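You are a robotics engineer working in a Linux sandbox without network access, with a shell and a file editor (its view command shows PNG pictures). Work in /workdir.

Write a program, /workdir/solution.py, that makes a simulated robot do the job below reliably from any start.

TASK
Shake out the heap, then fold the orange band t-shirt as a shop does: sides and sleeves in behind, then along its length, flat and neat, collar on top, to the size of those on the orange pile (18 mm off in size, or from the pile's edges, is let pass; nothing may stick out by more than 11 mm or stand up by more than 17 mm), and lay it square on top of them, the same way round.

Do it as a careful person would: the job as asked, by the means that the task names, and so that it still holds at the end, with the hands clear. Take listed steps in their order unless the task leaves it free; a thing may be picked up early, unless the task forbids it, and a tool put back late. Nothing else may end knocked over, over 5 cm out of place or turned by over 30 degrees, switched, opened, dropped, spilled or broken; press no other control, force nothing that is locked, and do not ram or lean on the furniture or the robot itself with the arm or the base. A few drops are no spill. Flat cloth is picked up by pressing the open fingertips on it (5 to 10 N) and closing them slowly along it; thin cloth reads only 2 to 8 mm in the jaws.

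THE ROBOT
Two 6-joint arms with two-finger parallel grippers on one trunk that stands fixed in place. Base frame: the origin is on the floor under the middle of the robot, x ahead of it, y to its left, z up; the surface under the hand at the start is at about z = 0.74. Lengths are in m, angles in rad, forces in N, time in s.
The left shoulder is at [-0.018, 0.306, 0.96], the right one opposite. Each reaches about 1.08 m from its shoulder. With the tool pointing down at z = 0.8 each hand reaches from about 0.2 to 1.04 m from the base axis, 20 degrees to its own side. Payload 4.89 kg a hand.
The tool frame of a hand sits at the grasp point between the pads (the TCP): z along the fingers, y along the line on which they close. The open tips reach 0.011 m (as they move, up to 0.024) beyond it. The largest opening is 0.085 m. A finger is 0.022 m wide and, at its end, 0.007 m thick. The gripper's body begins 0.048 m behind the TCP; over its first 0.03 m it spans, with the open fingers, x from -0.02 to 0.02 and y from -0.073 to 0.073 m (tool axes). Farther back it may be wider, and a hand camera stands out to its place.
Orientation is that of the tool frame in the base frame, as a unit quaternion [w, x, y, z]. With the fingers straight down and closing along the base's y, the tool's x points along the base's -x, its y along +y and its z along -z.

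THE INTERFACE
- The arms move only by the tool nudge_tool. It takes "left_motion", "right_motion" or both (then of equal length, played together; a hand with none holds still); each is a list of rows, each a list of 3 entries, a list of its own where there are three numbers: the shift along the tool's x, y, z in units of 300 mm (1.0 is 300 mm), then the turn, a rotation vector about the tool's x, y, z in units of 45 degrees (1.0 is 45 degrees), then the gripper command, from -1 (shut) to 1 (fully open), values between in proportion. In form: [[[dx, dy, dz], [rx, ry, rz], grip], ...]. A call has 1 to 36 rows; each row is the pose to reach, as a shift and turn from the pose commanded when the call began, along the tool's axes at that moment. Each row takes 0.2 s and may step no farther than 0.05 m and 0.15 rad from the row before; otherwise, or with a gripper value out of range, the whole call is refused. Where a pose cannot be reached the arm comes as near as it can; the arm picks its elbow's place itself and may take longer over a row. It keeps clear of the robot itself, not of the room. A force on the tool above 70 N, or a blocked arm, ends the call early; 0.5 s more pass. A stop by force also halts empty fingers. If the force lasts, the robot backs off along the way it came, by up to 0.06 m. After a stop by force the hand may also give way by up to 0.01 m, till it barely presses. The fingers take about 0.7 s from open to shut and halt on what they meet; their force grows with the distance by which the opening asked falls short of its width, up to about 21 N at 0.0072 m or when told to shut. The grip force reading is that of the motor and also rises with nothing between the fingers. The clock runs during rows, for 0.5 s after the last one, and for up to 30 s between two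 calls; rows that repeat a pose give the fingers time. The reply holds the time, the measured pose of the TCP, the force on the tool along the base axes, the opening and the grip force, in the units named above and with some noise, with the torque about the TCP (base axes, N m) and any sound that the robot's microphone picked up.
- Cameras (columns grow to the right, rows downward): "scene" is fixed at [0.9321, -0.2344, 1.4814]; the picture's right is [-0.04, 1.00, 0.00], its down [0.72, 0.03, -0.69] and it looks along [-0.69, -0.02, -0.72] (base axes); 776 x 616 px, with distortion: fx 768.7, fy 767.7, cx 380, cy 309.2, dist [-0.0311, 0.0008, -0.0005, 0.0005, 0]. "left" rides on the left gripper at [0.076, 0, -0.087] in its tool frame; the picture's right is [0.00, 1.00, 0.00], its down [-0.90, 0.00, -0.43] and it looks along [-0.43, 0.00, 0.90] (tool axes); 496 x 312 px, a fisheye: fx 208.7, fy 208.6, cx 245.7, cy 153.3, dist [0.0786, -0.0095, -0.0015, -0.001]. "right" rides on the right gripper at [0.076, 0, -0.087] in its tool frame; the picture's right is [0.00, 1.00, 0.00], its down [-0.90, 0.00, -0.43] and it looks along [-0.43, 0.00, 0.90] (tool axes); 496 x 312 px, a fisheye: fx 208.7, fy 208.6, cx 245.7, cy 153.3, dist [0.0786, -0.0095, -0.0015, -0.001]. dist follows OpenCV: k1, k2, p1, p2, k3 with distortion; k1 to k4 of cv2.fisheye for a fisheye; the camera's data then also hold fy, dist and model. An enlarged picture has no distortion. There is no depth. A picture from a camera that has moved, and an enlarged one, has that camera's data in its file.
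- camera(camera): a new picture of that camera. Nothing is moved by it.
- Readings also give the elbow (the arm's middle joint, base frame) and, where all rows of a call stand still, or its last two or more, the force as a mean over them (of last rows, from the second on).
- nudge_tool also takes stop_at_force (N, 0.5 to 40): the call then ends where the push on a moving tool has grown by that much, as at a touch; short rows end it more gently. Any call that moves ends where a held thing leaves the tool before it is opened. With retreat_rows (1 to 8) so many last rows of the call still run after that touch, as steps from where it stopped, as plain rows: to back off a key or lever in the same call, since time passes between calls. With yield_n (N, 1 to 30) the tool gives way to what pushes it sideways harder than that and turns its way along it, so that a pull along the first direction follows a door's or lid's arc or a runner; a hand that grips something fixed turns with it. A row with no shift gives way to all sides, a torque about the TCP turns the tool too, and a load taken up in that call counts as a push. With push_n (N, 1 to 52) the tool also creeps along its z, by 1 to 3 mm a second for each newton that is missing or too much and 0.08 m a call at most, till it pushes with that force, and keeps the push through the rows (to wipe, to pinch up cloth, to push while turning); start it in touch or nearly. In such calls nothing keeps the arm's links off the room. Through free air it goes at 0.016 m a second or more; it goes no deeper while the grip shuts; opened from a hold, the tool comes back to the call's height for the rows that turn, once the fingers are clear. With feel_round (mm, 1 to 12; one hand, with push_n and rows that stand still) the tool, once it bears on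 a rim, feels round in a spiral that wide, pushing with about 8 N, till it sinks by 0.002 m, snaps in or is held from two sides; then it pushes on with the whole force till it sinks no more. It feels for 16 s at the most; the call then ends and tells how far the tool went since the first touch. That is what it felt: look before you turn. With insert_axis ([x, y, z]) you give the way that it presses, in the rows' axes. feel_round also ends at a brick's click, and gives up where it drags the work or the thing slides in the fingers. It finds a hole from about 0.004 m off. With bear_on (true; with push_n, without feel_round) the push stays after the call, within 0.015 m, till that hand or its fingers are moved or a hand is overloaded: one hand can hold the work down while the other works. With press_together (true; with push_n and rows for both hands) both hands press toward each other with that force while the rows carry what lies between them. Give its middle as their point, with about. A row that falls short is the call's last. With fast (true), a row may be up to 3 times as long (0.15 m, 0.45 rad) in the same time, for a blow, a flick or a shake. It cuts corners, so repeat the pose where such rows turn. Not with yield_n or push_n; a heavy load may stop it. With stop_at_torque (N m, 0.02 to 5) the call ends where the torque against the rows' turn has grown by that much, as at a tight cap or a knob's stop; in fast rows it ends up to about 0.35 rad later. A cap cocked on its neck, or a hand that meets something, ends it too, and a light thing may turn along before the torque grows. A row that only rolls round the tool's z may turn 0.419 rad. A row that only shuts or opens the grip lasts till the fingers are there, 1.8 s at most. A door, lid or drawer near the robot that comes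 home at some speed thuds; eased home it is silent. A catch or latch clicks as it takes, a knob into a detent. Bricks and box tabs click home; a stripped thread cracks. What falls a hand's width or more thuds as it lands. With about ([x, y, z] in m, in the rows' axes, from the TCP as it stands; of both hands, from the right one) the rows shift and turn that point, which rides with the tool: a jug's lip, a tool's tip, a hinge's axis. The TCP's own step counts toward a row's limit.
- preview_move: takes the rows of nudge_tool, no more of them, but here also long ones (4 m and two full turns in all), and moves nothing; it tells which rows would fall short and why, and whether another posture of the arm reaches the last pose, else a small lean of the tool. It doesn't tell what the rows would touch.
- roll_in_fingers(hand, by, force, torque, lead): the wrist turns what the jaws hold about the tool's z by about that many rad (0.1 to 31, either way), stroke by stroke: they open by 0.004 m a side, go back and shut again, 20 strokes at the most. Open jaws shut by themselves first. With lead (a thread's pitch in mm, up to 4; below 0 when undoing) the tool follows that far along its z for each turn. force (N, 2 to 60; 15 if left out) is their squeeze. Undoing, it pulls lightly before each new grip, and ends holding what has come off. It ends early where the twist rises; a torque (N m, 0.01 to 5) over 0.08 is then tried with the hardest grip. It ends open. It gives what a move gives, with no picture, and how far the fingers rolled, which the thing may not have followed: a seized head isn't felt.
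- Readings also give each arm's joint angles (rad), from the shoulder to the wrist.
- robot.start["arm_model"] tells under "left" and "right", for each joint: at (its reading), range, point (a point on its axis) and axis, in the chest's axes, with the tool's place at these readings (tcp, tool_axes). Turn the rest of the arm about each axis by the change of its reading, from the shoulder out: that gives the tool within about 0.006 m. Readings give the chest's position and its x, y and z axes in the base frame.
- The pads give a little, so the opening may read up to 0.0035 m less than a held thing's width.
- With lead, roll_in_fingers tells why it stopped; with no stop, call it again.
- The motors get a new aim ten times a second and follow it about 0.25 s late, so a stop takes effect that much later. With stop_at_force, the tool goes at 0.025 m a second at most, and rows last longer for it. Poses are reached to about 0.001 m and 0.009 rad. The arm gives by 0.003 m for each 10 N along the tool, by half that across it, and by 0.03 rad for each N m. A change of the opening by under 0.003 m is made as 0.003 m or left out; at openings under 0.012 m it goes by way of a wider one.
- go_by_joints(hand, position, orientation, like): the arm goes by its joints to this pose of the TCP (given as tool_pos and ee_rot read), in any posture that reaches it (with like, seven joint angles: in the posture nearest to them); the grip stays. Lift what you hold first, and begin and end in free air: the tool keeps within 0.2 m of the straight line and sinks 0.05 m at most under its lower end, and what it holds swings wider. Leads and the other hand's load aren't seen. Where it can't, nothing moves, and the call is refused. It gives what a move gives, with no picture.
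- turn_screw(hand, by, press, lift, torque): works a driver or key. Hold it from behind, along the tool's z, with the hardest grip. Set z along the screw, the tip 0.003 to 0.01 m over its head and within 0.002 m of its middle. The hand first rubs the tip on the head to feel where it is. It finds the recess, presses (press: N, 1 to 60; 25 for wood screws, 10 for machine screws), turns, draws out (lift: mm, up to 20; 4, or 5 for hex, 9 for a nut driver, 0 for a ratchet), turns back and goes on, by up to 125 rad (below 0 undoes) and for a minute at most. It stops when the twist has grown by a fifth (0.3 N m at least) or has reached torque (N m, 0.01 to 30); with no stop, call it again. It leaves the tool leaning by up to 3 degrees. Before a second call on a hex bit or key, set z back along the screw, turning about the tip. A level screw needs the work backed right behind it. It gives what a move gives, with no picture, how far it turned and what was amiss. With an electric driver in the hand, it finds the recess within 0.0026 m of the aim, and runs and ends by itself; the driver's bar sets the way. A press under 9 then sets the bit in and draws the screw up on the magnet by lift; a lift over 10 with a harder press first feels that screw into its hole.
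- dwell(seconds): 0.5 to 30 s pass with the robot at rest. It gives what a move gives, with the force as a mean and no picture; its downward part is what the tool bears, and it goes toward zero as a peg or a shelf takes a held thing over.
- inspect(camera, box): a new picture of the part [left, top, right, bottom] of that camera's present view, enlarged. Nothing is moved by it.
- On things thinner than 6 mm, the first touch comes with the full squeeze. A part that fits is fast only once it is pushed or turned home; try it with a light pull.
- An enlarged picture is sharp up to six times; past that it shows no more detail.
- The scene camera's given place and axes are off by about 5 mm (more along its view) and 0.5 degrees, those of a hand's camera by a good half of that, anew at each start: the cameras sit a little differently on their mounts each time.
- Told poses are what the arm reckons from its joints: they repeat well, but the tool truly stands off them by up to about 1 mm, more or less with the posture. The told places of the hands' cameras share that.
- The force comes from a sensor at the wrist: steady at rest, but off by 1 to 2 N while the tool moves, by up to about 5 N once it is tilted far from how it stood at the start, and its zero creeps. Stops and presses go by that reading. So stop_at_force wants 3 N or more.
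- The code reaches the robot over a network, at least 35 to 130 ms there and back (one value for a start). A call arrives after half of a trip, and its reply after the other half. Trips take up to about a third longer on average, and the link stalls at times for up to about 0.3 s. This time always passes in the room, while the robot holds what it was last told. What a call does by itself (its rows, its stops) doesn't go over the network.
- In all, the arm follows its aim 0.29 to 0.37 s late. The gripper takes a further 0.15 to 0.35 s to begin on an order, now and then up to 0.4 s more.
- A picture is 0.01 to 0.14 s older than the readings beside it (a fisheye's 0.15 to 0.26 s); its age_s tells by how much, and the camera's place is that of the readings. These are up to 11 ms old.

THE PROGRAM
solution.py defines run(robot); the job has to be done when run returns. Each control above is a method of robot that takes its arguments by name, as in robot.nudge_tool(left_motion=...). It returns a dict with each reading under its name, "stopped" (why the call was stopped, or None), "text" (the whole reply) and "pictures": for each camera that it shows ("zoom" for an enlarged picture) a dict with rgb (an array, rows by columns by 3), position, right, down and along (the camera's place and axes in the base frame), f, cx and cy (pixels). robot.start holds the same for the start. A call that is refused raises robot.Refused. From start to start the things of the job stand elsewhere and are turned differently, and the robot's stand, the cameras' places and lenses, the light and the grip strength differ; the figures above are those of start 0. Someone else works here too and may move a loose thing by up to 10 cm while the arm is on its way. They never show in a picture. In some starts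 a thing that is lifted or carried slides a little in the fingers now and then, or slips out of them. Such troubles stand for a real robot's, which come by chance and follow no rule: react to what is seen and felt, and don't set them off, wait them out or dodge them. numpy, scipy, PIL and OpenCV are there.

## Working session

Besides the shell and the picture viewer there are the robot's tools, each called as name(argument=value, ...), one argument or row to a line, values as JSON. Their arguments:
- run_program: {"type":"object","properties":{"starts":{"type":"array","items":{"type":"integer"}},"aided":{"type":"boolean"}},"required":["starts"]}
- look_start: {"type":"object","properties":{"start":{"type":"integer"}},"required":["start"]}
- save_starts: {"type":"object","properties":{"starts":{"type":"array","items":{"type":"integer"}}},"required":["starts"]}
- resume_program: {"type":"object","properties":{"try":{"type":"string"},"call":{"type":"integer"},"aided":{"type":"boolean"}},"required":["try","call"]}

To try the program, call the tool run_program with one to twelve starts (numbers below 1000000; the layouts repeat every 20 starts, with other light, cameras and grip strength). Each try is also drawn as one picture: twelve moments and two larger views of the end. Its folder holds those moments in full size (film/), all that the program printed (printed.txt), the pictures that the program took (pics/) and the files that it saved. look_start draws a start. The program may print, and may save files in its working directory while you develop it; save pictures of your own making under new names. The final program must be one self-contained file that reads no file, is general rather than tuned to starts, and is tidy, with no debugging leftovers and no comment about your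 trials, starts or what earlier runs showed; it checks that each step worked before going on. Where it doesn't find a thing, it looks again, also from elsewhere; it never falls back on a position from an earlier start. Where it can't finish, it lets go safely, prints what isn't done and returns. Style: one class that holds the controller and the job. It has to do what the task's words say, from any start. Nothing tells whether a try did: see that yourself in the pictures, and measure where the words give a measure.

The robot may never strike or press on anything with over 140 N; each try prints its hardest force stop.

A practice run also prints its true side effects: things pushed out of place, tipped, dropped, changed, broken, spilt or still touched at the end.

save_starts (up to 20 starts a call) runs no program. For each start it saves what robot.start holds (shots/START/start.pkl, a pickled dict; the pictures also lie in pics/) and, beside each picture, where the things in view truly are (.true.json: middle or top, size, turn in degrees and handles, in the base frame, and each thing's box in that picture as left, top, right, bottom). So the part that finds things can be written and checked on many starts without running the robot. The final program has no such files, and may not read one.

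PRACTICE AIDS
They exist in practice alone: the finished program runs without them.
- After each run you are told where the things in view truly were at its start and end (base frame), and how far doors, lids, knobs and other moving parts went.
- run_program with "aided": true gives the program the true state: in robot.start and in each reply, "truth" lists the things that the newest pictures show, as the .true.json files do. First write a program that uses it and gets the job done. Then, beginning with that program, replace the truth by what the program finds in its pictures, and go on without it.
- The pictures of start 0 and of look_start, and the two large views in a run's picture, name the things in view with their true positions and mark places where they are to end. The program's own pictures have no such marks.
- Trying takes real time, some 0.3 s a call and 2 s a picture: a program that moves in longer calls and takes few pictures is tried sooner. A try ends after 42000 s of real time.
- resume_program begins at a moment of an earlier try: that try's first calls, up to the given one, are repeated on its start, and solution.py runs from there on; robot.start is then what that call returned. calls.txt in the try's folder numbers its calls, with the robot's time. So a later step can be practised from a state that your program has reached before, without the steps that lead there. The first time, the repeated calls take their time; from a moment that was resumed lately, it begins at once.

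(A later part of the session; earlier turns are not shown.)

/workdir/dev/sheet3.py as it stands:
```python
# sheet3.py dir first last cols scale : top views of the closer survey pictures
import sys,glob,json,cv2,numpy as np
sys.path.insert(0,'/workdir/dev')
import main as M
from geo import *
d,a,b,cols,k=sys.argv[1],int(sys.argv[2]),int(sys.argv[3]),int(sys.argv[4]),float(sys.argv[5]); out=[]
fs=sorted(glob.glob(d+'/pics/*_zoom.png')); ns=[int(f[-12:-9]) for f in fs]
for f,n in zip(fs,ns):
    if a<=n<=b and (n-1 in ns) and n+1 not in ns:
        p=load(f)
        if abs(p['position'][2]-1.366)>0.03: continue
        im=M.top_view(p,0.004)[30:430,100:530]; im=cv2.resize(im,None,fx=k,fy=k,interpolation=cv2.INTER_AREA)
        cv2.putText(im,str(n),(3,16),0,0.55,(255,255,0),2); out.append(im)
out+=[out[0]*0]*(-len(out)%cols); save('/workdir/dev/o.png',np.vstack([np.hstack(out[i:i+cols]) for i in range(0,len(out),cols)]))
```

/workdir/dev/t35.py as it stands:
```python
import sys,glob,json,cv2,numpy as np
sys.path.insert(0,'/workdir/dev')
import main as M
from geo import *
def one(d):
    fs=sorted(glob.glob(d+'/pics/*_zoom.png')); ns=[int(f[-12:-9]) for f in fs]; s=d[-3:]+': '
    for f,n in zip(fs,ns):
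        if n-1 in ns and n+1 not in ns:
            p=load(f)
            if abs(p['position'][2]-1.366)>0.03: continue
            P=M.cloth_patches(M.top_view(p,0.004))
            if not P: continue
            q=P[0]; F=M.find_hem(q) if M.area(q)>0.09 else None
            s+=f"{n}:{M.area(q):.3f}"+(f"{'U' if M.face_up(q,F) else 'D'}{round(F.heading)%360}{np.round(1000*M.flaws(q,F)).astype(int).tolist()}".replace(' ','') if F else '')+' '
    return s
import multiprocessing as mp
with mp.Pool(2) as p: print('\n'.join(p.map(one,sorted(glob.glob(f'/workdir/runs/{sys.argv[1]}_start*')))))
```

run_program(
  starts=[480,483,484,486,487,489,490,494,496,497],
)

```text
start 480: the program ran to its end; ended at 238 s after 124 calls; force stops 0; side effects: none; picture: runs/023_start480/film.png
truly, at the start (base frame, m): orange band t-shirt middle [0.519, -0.33, 0.775], its own corners (two of the hem, then the upper outer ends) [[0.438, -0.325, 0.742], [0.514, -0.307, 0.741], [0.536, -0.428, 0.741], [0.458, -0.257, 0.743]], the middle of its top edge [0.61, -0.382, 0.741], 17% lying open; red patch lead middle [0.45, 0.046, 0.743]; folded orange t-shirt middle [0.42, -0.708, 0.771], turned -90.0 degrees; folded orange t-shirt middle [0.429, -0.705, 0.75], turned -93.0 degrees; red patch plug middle [0.317, 0.031, 0.747], turned -100.0 degrees; red patch plug middle [0.317, 0.059, 0.747], turned -134.0 degrees
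truly, at the end (base frame, m): orange band t-shirt middle [0.401, -0.702, 0.795], its own corners (two of the hem, then the upper outer ends) [[0.518, -0.656, 0.786], [0.505, -0.735, 0.785], [0.448, -0.69, 0.792], [0.431, -0.645, 0.791]], the middle of its top edge [0.521, -0.725, 0.783], 26% lying open; red patch lead middle [0.45, 0.046, 0.743]; red patch plug middle [0.317, 0.059, 0.747], turned -134.0 degrees; red patch plug middle [0.317, 0.031, 0.747], turned -100.0 degrees; folded orange t-shirt middle [0.419, -0.709, 0.771], turned -90.0 degrees
The shirt is on the pile: it is larger by 0 mm, it passes the pile's edge by 9 mm, it sticks out by 3 mm, it stands up by 6 mm
Done.

start 483: the program ran to its end; ended at 338 s after 177 calls; force stops 0; side effects: none; picture: runs/023_start483/film.png
truly, at the start (base frame, m): orange band t-shirt middle [0.518, -0.33, 0.775], its own corners (two of the hem, then the upper outer ends) [[0.438, -0.326, 0.742], [0.514, -0.307, 0.741], [0.536, -0.428, 0.741], [0.458, -0.257, 0.743]], the middle of its top edge [0.61, -0.383, 0.741], 17% lying open; red patch lead middle [0.45, 0.045, 0.743]; red patch plug middle [0.317, 0.031, 0.747], turned -100.0 degrees; folded orange t-shirt middle [0.45, -0.651, 0.771], turned -73.0 degrees; red patch plug middle [0.317, 0.059, 0.747], turned -134.0 degrees; folded orange t-shirt middle [0.459, -0.638, 0.75], turned -75.0 degrees; blue patch lead middle [0.45, -0.865, 0.743]; blue patch plug middle [0.317, -0.851, 0.747], turned -116.0 degrees; yellow patch plug middle [0.657, -0.781, 0.747], turned -101.0 degrees; yellow patch plug middle [0.657, -0.809, 0.747], turned -167.0 degrees; blue patch plug middle [0.317, -0.879, 0.747], turned -100.0 degrees
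truly, at the end (base frame, m): orange band t-shirt middle [0.444, -0.659, 0.794], its own corners (two of the hem, then the upper outer ends) [[0.545, -0.595, 0.79], [0.563, -0.67, 0.79], [0.482, -0.689, 0.791], [0.488, -0.631, 0.793]], the middle of its top edge [0.558, -0.632, 0.784], 25% lying open; red patch lead middle [0.45, 0.045, 0.743]; red patch plug middle [0.317, 0.059, 0.747], turned -134.0 degrees; red patch plug middle [0.317, 0.031, 0.747], turned -100.0 degrees; folded orange t-shirt middle [0.449, -0.652, 0.771], turned -73.0 degrees
Setback: the shirt slipped from the fingers
The shirt is on the pile: it is larger by 0 mm, it passes the pile's edge by 1 mm, it sticks out by 6 mm, it stands up by 8 mm
Done.

start 484: the program ran to its end; ended at 206 s after 108 calls; force stops 0; side effects: none; picture: runs/023_start484/film.png
truly, at the start (base frame, m): orange band t-shirt middle [0.502, -0.35, 0.775], its own corners (two of the hem, then the upper outer ends) [[0.582, -0.354, 0.742], [0.506, -0.373, 0.741], [0.485, -0.252, 0.741], [0.562, -0.423, 0.743]], the middle of its top edge [0.41, -0.297, 0.741], 17% lying open; folded orange t-shirt middle [0.48, -0.649, 0.771], turned -79.0 degrees; folded orange t-shirt middle [0.491, -0.637, 0.75], turned -81.0 degrees; red patch lead middle [0.45, 0.046, 0.743]; yellow patch plug middle [0.657, -0.781, 0.747], turned -101.0 degrees; red patch plug middle [0.317, 0.031, 0.747], turned -100.0 degrees; red patch plug middle [0.317, 0.059, 0.747], turned -134.0 degrees; yellow patch plug middle [0.657, -0.809, 0.747], turned -167.0 degrees; blue patch lead middle [0.451, -0.865, 0.743]; blue patch plug middle [0.317, -0.851, 0.747], turned -116.0 degrees; green patch plug middle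 [0.657, -0.846, 0.747], turned -127.0 degrees
truly, at the end (base frame, m): orange band t-shirt middle [0.475, -0.648, 0.793], its own corners (two of the hem, then the upper outer ends) [[0.584, -0.593, 0.79], [0.606, -0.669, 0.79], [0.487, -0.604, 0.795], [0.532, -0.653, 0.794]], the middle of its top edge [0.592, -0.635, 0.792], 27% lying open; red patch lead middle [0.45, 0.046, 0.743]; red patch plug middle [0.317, 0.059, 0.747], turned -134.0 degrees; red patch plug middle [0.317, 0.031, 0.747], turned -100.0 degrees; folded orange t-shirt middle [0.478, -0.645, 0.771], turned -78.0 degrees
The shirt is on the pile: it is larger by 13 mm, it passes the pile's edge by 13 mm, it sticks out by 9 mm, it stands up by 6 mm
Done.

start 486: the program ran to its end; ended at 423 s after 223 calls; force stops 0; side effects: none; picture: runs/023_start486/film.png
truly, at the start (base frame, m): orange band t-shirt middle [0.502, -0.35, 0.775], its own corners (two of the hem, then the upper outer ends) [[0.582, -0.354, 0.742], [0.506, -0.373, 0.741], [0.485, -0.252, 0.741], [0.562, -0.423, 0.743]], the middle of its top edge [0.41, -0.297, 0.741], 17% lying open; folded orange t-shirt middle [0.476, -0.624, 0.771], turned -110.0 degrees; folded orange t-shirt middle [0.486, -0.622, 0.75], turned -112.0 degrees; red patch lead middle [0.45, 0.046, 0.743]; red patch plug middle [0.317, 0.031, 0.747], turned -100.0 degrees; red patch plug middle [0.317, 0.059, 0.747], turned -134.0 degrees
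truly, at the end (base frame, m): orange band t-shirt middle [0.47, -0.618, 0.794], its own corners (two of the hem, then the upper outer ends) [[0.625, -0.59, 0.779], [0.54, -0.715, 0.784], [0.521, -0.609, 0.787], [0.514, -0.661, 0.801]], the middle of its top edge [0.578, -0.659, 0.787], 27% lying open; red patch lead middle [0.45, 0.046, 0.743]; red patch plug middle [0.317, 0.059, 0.747], turned -134.0 degrees; red patch plug middle [0.317, 0.031, 0.747], turned -100.0 degrees; folded orange t-shirt middle [0.475, -0.62, 0.771], turned -109.0 degrees
Setback: a side fold is not straight
The shirt is on the pile: it is larger by 13 mm, it passes the pile's edge by 15 mm, it sticks out by 5 mm, it stands up by 10 mm
Done.

start 487: the program ran to its end; ended at 201 s after 108 calls; force stops 0; side effects: none; picture: runs/023_start487/film.png
truly, at the start (base frame, m): orange band t-shirt middle [0.502, -0.35, 0.775], its own corners (two of the hem, then the upper outer ends) [[0.582, -0.354, 0.742], [0.506, -0.373, 0.741], [0.485, -0.252, 0.741], [0.562, -0.423, 0.743]], the middle of its top edge [0.41, -0.297, 0.741], 17% lying open; red patch lead middle [0.45, 0.046, 0.743]; folded orange t-shirt middle [0.44, -0.639, 0.771], turned -86.0 degrees; folded orange t-shirt middle [0.451, -0.631, 0.75], turned -88.0 degrees; red patch plug middle [0.317, 0.031, 0.747], turned -100.0 degrees; red patch plug middle [0.317, 0.059, 0.747], turned -134.0 degrees
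truly, at the end (base frame, m): orange band t-shirt middle [0.435, -0.638, 0.794], its own corners (two of the hem, then the upper outer ends) [[0.541, -0.581, 0.786], [0.541, -0.647, 0.786], [0.461, -0.587, 0.791], [0.482, -0.663, 0.798]], the middle of its top edge [0.561, -0.647, 0.781], 26% lying open; red patch lead middle [0.45, 0.046, 0.743]; red patch plug middle [0.317, 0.059, 0.747], turned -134.0 degrees; red patch plug middle [0.317, 0.031, 0.747], turned -100.0 degrees; folded orange t-shirt middle [0.438, -0.635, 0.771], turned -86.0 degrees
The shirt is on the pile: it is larger by 0 mm, it passes the pile's edge by 5 mm, it sticks out by 3 mm, it stands up by 6 mm
Done.

start 489: the program ran to its end; ended at 317 s after 163 calls; force stops 0; side effects: none; picture: runs/023_start489/film.png
truly, at the start (base frame, m): orange band t-shirt middle [0.502, -0.35, 0.775], its own corners (two of the hem, then the upper outer ends) [[0.582, -0.354, 0.742], [0.506, -0.373, 0.741], [0.485, -0.252, 0.741], [0.562, -0.423, 0.743]], the middle of its top edge [0.41, -0.297, 0.741], 17% lying open; folded orange t-shirt middle [0.429, -0.683, 0.771], turned -96.0 degrees; folded orange t-shirt middle [0.438, -0.685, 0.75], turned -98.0 degrees; red patch plug middle [0.317, 0.031, 0.747], turned -100.0 degrees; red patch plug middle [0.317, 0.059, 0.747], turned -134.0 degrees; red patch lead middle [0.45, 0.046, 0.743]
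truly, at the end (base frame, m): orange band t-shirt middle [0.42, -0.68, 0.795], its own corners (two of the hem, then the upper outer ends) [[0.542, -0.623, 0.792], [0.531, -0.742, 0.787], [0.471, -0.694, 0.799], [0.445, -0.646, 0.793]], the middle of its top edge [0.531, -0.707, 0.789], 26% lying open; red patch lead middle [0.45, 0.046, 0.743]; red patch plug middle [0.317, 0.059, 0.747], turned -134.0 degrees; red patch plug middle [0.317, 0.031, 0.747], turned -100.0 degrees; folded orange t-shirt middle [0.427, -0.682, 0.771], turned -97.0 degrees
The shirt is on the pile: it is larger by 9 mm, it passes the pile's edge by 7 mm, it sticks out by 3 mm, it stands up by 10 mm
Done.

start 490: the program ran to its end; ended at 257 s after 133 calls; force stops 0; side effects: none; picture: runs/023_start490/film.png
truly, at the start (base frame, m): orange band t-shirt middle [0.502, -0.35, 0.775], its own corners (two of the hem, then the upper outer ends) [[0.582, -0.354, 0.742], [0.506, -0.373, 0.741], [0.485, -0.252, 0.741], [0.562, -0.423, 0.743]], the middle of its top edge [0.41, -0.297, 0.741], 17% lying open; folded orange t-shirt middle [0.463, -0.645, 0.771], turned -95.0 degrees; folded orange t-shirt middle [0.473, -0.646, 0.75], turned -98.0 degrees; red patch lead middle [0.45, 0.046, 0.743]; red patch plug middle [0.317, 0.031, 0.747], turned -100.0 degrees; red patch plug middle [0.317, 0.059, 0.747], turned -134.0 degrees; yellow patch plug middle [0.657, -0.781, 0.747], turned -101.0 degrees; blue patch lead middle [0.451, -0.865, 0.743]; blue patch plug middle [0.317, -0.851, 0.747], turned -116.0 degrees; yellow patch plug middle [0.657, -0.809, 0.747], turned -167.0 degrees
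truly, at the end (base frame, m): orange band t-shirt middle [0.458, -0.645, 0.793], its own corners (two of the hem, then the upper outer ends) [[0.596, -0.617, 0.783], [0.551, -0.72, 0.783], [0.493, -0.602, 0.792], [0.527, -0.664, 0.789]], the middle of its top edge [0.573, -0.661, 0.79], 27% lying open; red patch lead middle [0.45, 0.046, 0.743]; red patch plug middle [0.317, 0.059, 0.747], turned -134.0 degrees; red patch plug middle [0.317, 0.031, 0.747], turned -100.0 degrees; folded orange t-shirt middle [0.464, -0.64, 0.771], turned -92.0 degrees
The shirt is on the pile: it is larger by 12 mm, it passes the pile's edge by 12 mm, it sticks out by 4 mm, it stands up by 10 mm
Done.

start 494: the program ran to its end; ended at 267 s after 133 calls; force stops 0; side effects: none; picture: runs/023_start494/film.png
truly, at the start (base frame, m): orange band t-shirt middle [0.519, -0.33, 0.775], its own corners (two of the hem, then the upper outer ends) [[0.438, -0.325, 0.742], [0.514, -0.307, 0.741], [0.536, -0.428, 0.741], [0.458, -0.257, 0.743]], the middle of its top edge [0.61, -0.382, 0.741], 17% lying open; folded orange t-shirt middle [0.459, -0.664, 0.771], turned -97.0 degrees; red patch lead middle [0.45, 0.046, 0.743]; folded orange t-shirt middle [0.469, -0.667, 0.75], turned -99.0 degrees; red patch plug middle [0.317, 0.031, 0.747], turned -100.0 degrees; red patch plug middle [0.317, 0.059, 0.747], turned -134.0 degrees; blue patch plug middle [0.317, -0.851, 0.747], turned -116.0 degrees; blue patch lead middle [0.451, -0.865, 0.743]; blue patch plug middle [0.317, -0.879, 0.747], turned -100.0 degrees
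truly, at the end (base frame, m): orange band t-shirt middle [0.442, -0.659, 0.793], its own corners (two of the hem, then the upper outer ends) [[0.558, -0.622, 0.783], [0.547, -0.709, 0.785], [0.455, -0.626, 0.79], [0.506, -0.671, 0.794]], the middle of its top edge [0.564, -0.69, 0.785], 27% lying open; red patch lead middle [0.45, 0.046, 0.743]; red patch plug middle [0.317, 0.059, 0.747], turned -134.0 degrees; red patch plug middle [0.317, 0.031, 0.747], turned -100.0 degrees; folded orange t-shirt middle [0.459, -0.664, 0.771], turned -97.0 degrees
The shirt is on the pile: it is larger by 7 mm, it passes the pile's edge by 9 mm, it sticks out by 4 mm, it stands up by 6 mm
Done.

start 496: the program ran to its end; ended at 237 s after 123 calls; force stops 0; side effects: none; picture: runs/023_start496/film.png
truly, at the start (base frame, m): orange band t-shirt middle [0.519, -0.33, 0.775], its own corners (two of the hem, then the upper outer ends) [[0.438, -0.325, 0.742], [0.514, -0.307, 0.741], [0.536, -0.428, 0.741], [0.458, -0.257, 0.743]], the middle of its top edge [0.61, -0.382, 0.741], 17% lying open; folded orange t-shirt middle [0.456, -0.632, 0.771], turned -95.0 degrees; folded orange t-shirt middle [0.465, -0.634, 0.75], turned -98.0 degrees; red patch lead middle [0.45, 0.046, 0.743]; red patch plug middle [0.317, 0.031, 0.747], turned -100.0 degrees; red patch plug middle [0.317, 0.059, 0.747], turned -134.0 degrees
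truly, at the end (base frame, m): orange band t-shirt middle [0.452, -0.629, 0.792], its own corners (two of the hem, then the upper outer ends) [[0.575, -0.606, 0.781], [0.576, -0.687, 0.785], [0.48, -0.588, 0.791], [0.484, -0.653, 0.798]], the middle of its top edge [0.567, -0.666, 0.793], 27% lying open; red patch lead middle [0.45, 0.046, 0.743]; red patch plug middle [0.317, 0.059, 0.747], turned -134.0 degrees; red patch plug middle [0.317, 0.031, 0.747], turned -100.0 degrees; folded orange t-shirt middle [0.456, -0.633, 0.771], turned -95.0 degrees
The shirt is on the pile: it is larger by 2 mm, it passes the pile's edge by 4 mm, it sticks out by 3 mm, it stands up by 8 mm
Done.

start 497: the program ran to its end; ended at 359 s after 178 calls; force stops 0; side effects: none; picture: runs/023_start497/film.png
truly, at the start (base frame, m): orange band t-shirt middle [0.502, -0.35, 0.775], its own corners (two of the hem, then the upper outer ends) [[0.582, -0.354, 0.742], [0.506, -0.373, 0.741], [0.485, -0.252, 0.741], [0.562, -0.423, 0.743]], the middle of its top edge [0.41, -0.297, 0.741], 17% lying open; folded orange t-shirt middle [0.439, -0.64, 0.771], turned -106.0 degrees; red patch lead middle [0.45, 0.046, 0.743]; folded orange t-shirt middle [0.449, -0.64, 0.75], turned -109.0 degrees; red patch plug middle [0.317, 0.031, 0.747], turned -100.0 degrees; red patch plug middle [0.317, 0.059, 0.747], turned -134.0 degrees
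truly, at the end (base frame, m): orange band t-shirt middle [0.427, -0.632, 0.794], its own corners (two of the hem, then the upper outer ends) [[0.554, -0.632, 0.791], [0.535, -0.708, 0.787], [0.467, -0.585, 0.79], [0.467, -0.669, 0.799]], the middle of its top edge [0.538, -0.681, 0.788], 25% lying open; red patch lead middle [0.45, 0.046, 0.743]; red patch plug middle [0.317, 0.059, 0.747], turned -137.0 degrees; red patch plug middle [0.317, 0.031, 0.747], turned -102.0 degrees; folded orange t-shirt middle [0.438, -0.64, 0.771], turned -107.0 degrees
The shirt is on the pile: it is larger by 0 mm, it passes the pile's edge by 7 mm, it sticks out by 2 mm, it stands up by 6 mm
Done.
```

```bash
cd /workdir && cmp solution.py dev/main_023.py && python3 dev/ov2.py 023 4 0.0008 -1
```

```text
480 154 hd 0 ext [-102. -128.] [108. 114.] box [ 3. -7.] 0.8 [208. 240.]
483 212 hd 17 ext [-104. -120.] [ 98. 121.] box [-3. -2.] -0.7 [199. 234.]
484 134 hd 11 ext [-112. -114.] [117. 130.] box [-1.  2.] 3.3 [225. 236.]
486 261 hd -20 ext [-109. -123.] [123. 124.] box [5. 0.] 4.0 [226. 250.]
487 134 hd 4 ext [-105. -117.] [110. 126.] box [2. 3.] 0.3 [210. 238.]
489 197 hd -6 ext [-110. -123.] [112. 115.] box [-0. -5.] 0.8 [219. 235.]
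490 163 hd -5 ext [-114. -121.] [115. 126.] box [1. 2.] 0.7 [224. 244.]
494 164 hd -7 ext [-112. -126.] [112. 115.] box [ 0. -6.] 1.3 [216. 241.]
496 150 hd -5 ext [-110. -117.] [107. 123.] box [-0.  5.] -2.2 [213. 234.]
497 214 hd -16 ext [-104. -128.] [107. 112.] box [ 1. -7.] 1.1 [209. 236.]
```

View /workdir/dev/o.png

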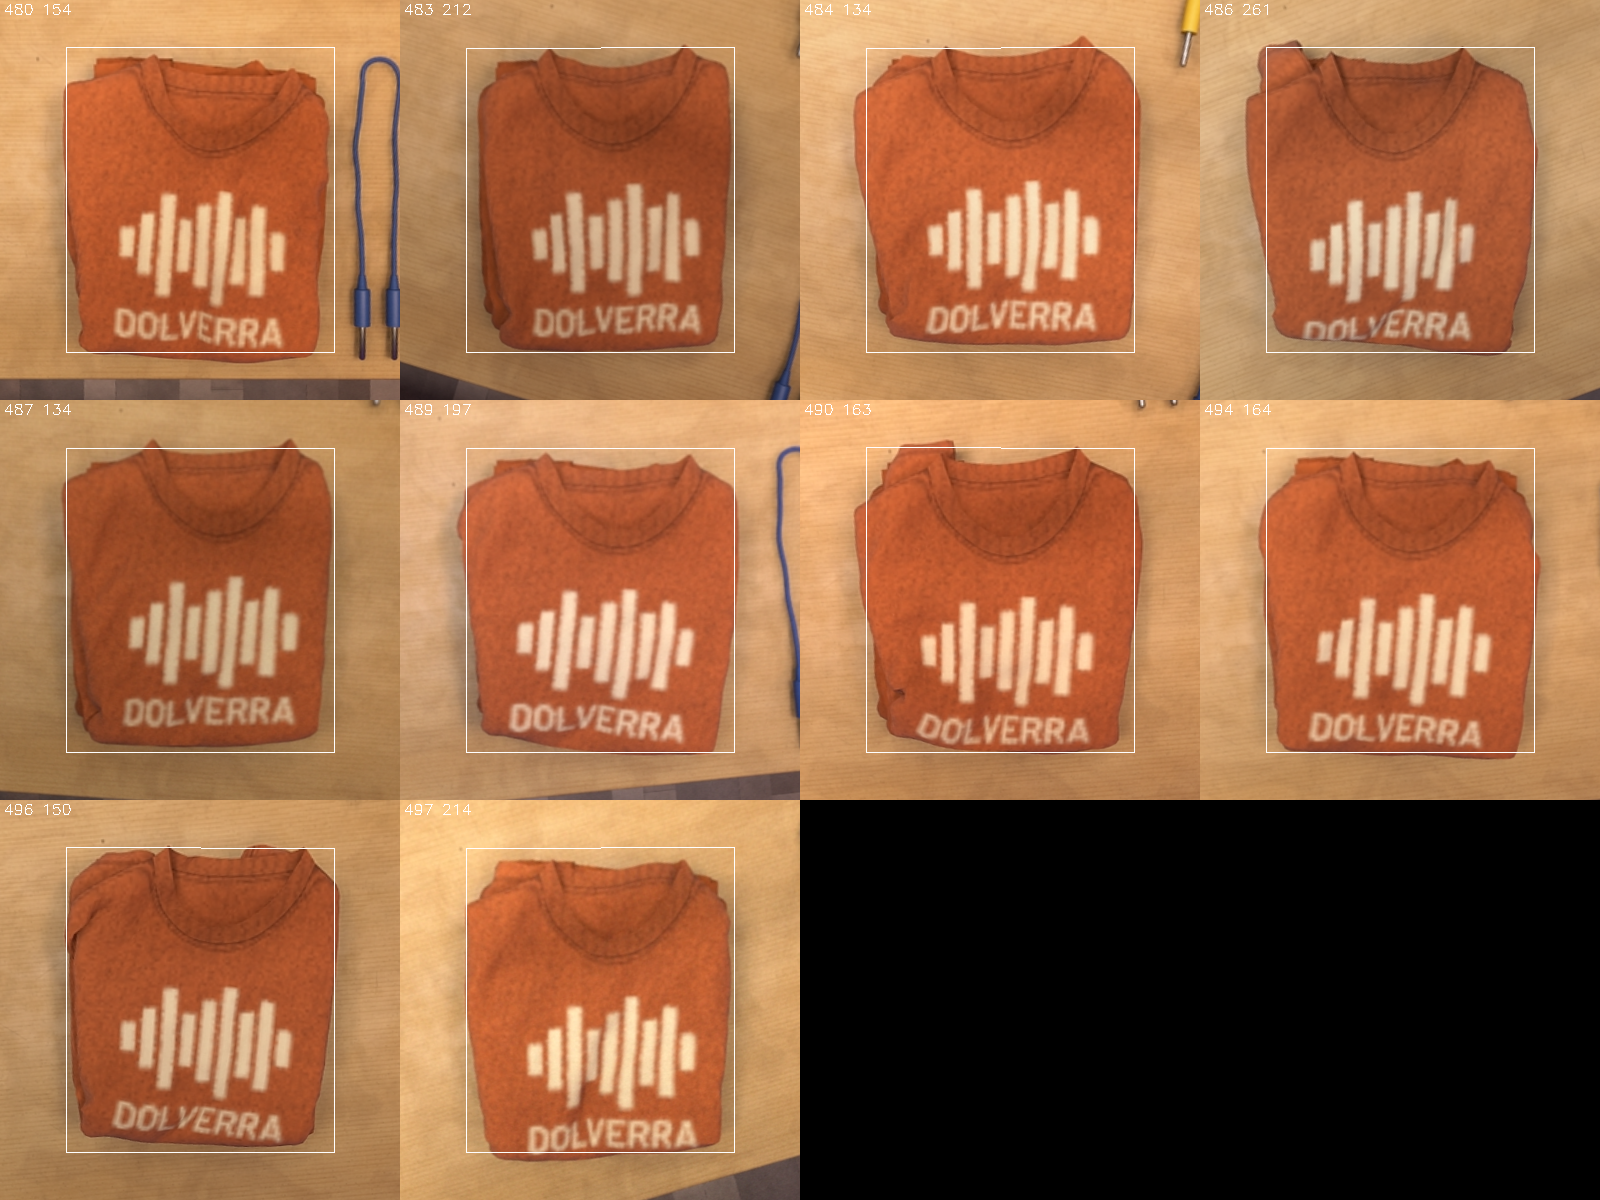

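```bash
cd /workdir && python3 dev/sheet3.py runs/023_start483 0 200 7 0.52 && python3 dev/t35.py 023 && python3 - <<'EOF'
import ast,re
s=open('/workdir/solution.py').read(); t=ast.parse(s)
print('lines',s.count('\n'),'longest',max(map(len,s.splitlines())))
print('imports',[ast.unparse(n) for n in t.body if isinstance(n,(ast.Import,ast.ImportFrom))])
print('suspicious',re.findall(r'open\(|truth|pickle|imwrite|np\.load|np\.save|TODO|debug',s))
names=[n.name for n in ast.walk(t) if isinstance(n,(ast.FunctionDef,ast.ClassDef))]+[x.id for n in t.body if isinstance(n,ast.Assign) for x in ast.walk(n.targets[0]) if isinstance(x,ast.Name)]
print('unused',[n for n in names if len(re.findall(r'\b'+n+r'\b',s))<2])
EOF
grep -n "#" solution.py | cut -c1-150; cmp solution.py runs/023_start480/solution.py && echo same as tried
```

```text
480: 15:0.030 27:0.060 40:0.116 54:0.130D346[136,111,5] 68:0.166D270[18,59,21] 80:0.169D270[11,55,11] 89:0.130 98:0.092 112:0.048 
483: 15:0.030 27:0.066 40:0.114 53:0.126D348[141,117,6] 70:0.071 82:0.106 95:0.126D341[134,110,6] 107:0.160D269[29,69,6] 119:0.169D266[10,58,13] 127:0.132 135:0.087 149:0.045 
484: 15:0.031 27:0.058 40:0.128 53:0.136D349[122,100,14] 66:0.173D270[14,25,13] 75:0.133 84:0.093 99:0.049 
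486: 15:0.031 27:0.058 39:0.120 53:0.135D344[127,100,10] 66:0.179D272[22,28,21] 75:0.134 83:0.096 87:0.096 99:0.099 112:0.148D268[42,107,4] 124:0.097 136:0.108 148:0.133U351[122,103,8] 159:0.176D270[19,30,24] 167:0.135 175:0.097 188:0.052 
487: 15:0.030 26:0.059 39:0.116 51:0.117D340[175,153,13] 64:0.174D266[16,28,17] 74:0.136 83:0.091 98:0.048 
489: 15:0.030 28:0.059 40:0.120 54:0.125D343[152,128,15] 66:0.165D271[12,71,12] 79:0.168D271[12,66,11] 92:0.166D268[15,73,10] 104:0.166D272[18,69,9] 112:0.126 121:0.092 135:0.048 
490: 15:0.031 26:0.064 54:0.138U347[121,97,12] 68:0.173D271[19,43,18] 76:0.133 85:0.093 100:0.049 
494: 28:0.068 41:0.117 55:0.127D348[139,115,4] 69:0.173D268[20,33,20] 77:0.131 86:0.092 101:0.048 
496: 15:0.030 26:0.055 39:0.125U350[153,128,13] 52:0.172D267[16,37,15] 62:0.134 71:0.091 86:0.048 
497: 15:0.030 27:0.058 40:0.120 53:0.109 66:0.156U269[30,90,7] 79:0.096 92:0.069 103:0.096 115:0.126 127:0.132D343[130,103,17] 139:0.170D272[17,54,16] 147:0.136 155:0.091 168:0.048 
lines 1295 longest 120
imports ['import contextlib', 'import re', 'import time', 'from collections import namedtuple', 'import cv2', 'import numpy as np', 'from scipy.spatial import cKDTree', 'from scipy.spatial.distance import cdist', 'from scipy.spatial.transform import Rotation']
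suspicious []
unused ['__init__']
17:# The robot
22:LEFT_REACH = 1.08  # of the fingertips on the pile, without meeting the right shoulder
26:QUICK, BRISK, STEADY, GENTLE = 0.12, 0.09, 0.06, 0.03  # travel in one row
28:LAST_NEW_START, TIME_ALLOWED = 24000, 35000  # seconds
30:# An arm counts as a string of balls along its links: their shares in each joint, and their radii
35:# The table, and the map that pictures are redrawn to
43:# The shirt
49:FLAT_ENOUGH = np.array([0.022, 0.057, 0.025])  # see flaws()
50:CHEST = np.array([(0.09, -0.108), (0.09, 0.06), (0.055, 0.092)])  # half of the folded shirt's top
52:# Folding and stacking. A grip on the end of a strip is (skew, inset from the side, depth, lean).
53:# The side folds taper to keep the hem hidden. The side that will hang lower goes under the other.
57:PULL = 0.14         # toward the left hand, before the strip is folded
58:FOLD_ROLL = 0.016   # the fold rolls this far toward the hem when the shirt is turned over
59:FOLDED_SIZE = (0.203, 0.249)  # on the table
60:WIDENING = 0.009    # turned over onto the pile, the shirt gets this much wider
61:SAG = 0.3           # the share of a slant that the hanging shirt gives back
62:ROUNDED_EDGES = (0.004, 0.01)  # the pile looks this much smaller than it is
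80:# ---------------------------------------------------------------- geometry
160:# ---------------------------------------------------------------- hand poses
349:# ---------------------------------------------------------------- pictures
589:        self.twist = {}           # each hand's yaw, counted from the line between the two
590:        self.last_held = []       # where the hands last let go
593:        self.seams_astray = False  # whether the side seams have wandered onto the front and back
595:        self.carried = False      # whether the shirt has been over the pile
596:        self.misses = 0           # pinches that came up empty in the present step
598:    # ------------------------------------------------------------ moving
636:                # Cloth that only settles in the fingers also stops a call.
686:            # The jaws answer later than the arm, so their order runs one row ahead.
735:    # ------------------------------------------------------------ looking
831:    # ------------------------------------------------------------ shaking out
926:        # The left tool lies down to pass under the right arm, whose tool leans outward to lift its elbow.
975:            # Held beside its side seams, the shirt stays narrow till it has been stretched by the sleeves.
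986:    # ------------------------------------------------------------ folding
998:        # A sleeve that sags is first drawn out. One that lies doubled back is carried less far.
1048:        # There is room for the right hand only once the left one has leaned aside.
1072:    # ------------------------------------------------------------ stacking
1121:        # Where the left hand had to stop short, the right one draws the fold the rest of the way.
1141:        # An edge within the pile's doesn't show in the outline; the shirt's width tells where it lies.
1171:            # The fingers come in low, under the drooping corner, and rise to clear the pile's edge.
1236:    # ------------------------------------------------------------ the job
same as tried
```

View /workdir/dev/o.png

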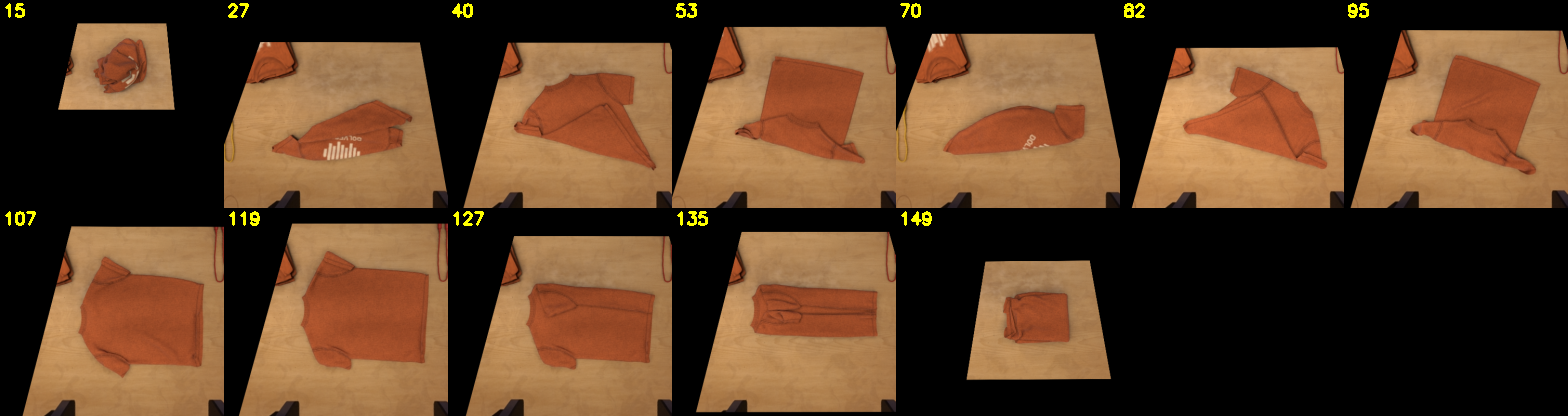

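View /workdir/runs/023_start486/film.png

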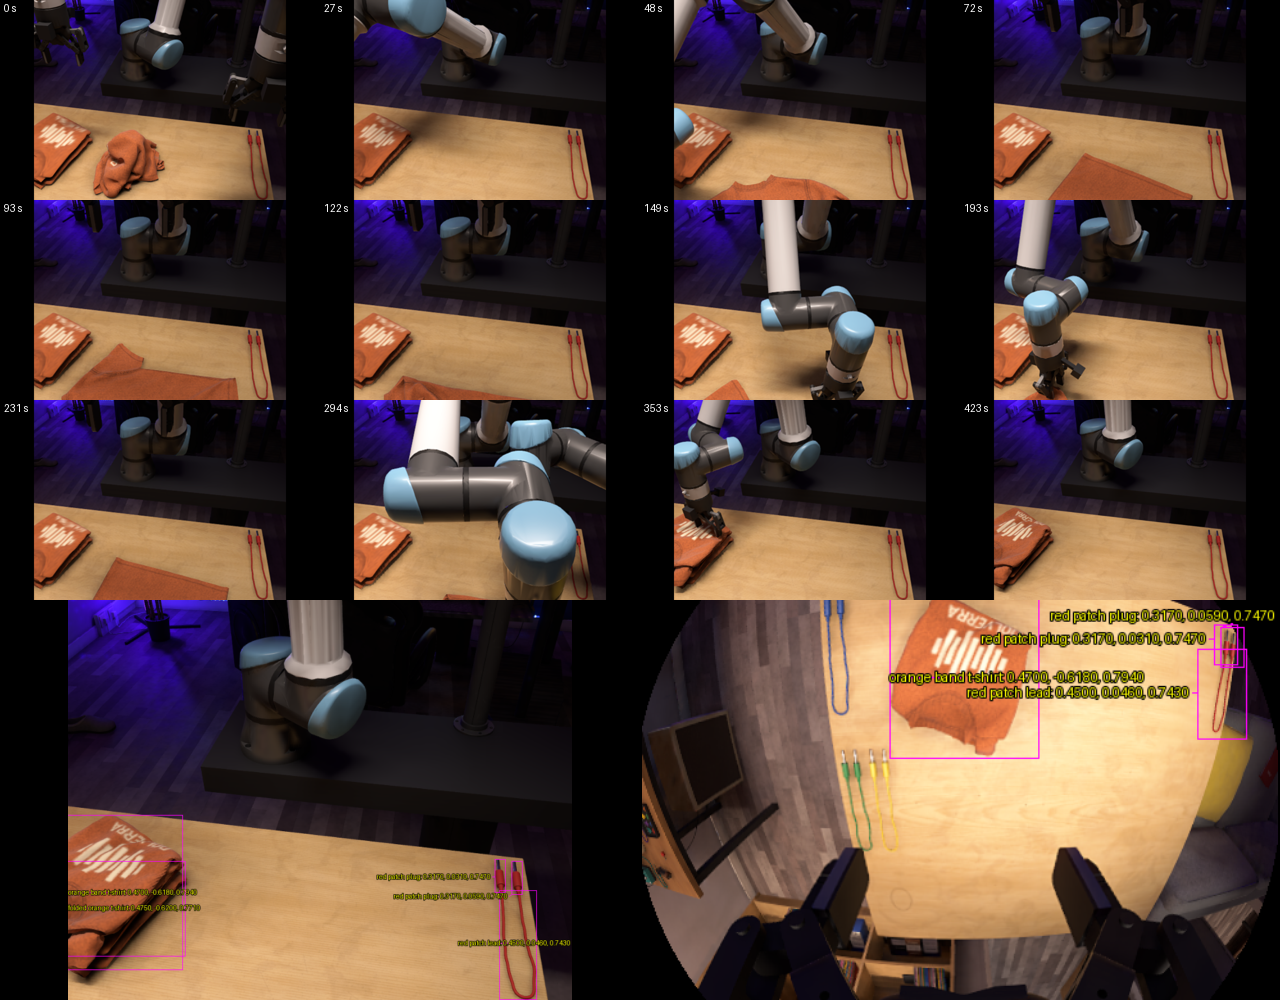

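```bash
cd /workdir && cmp solution.py dev/main_023.py && echo identical && python3 -c "import ast;ast.parse(open('solution.py').read());print('parses')" && wc -l solution.py && grep -nE "open\(|pickle|imread|imwrite|truth|np\.load|np\.save" solution.py | head
```

```text
identical
parses
1295 solution.py
```

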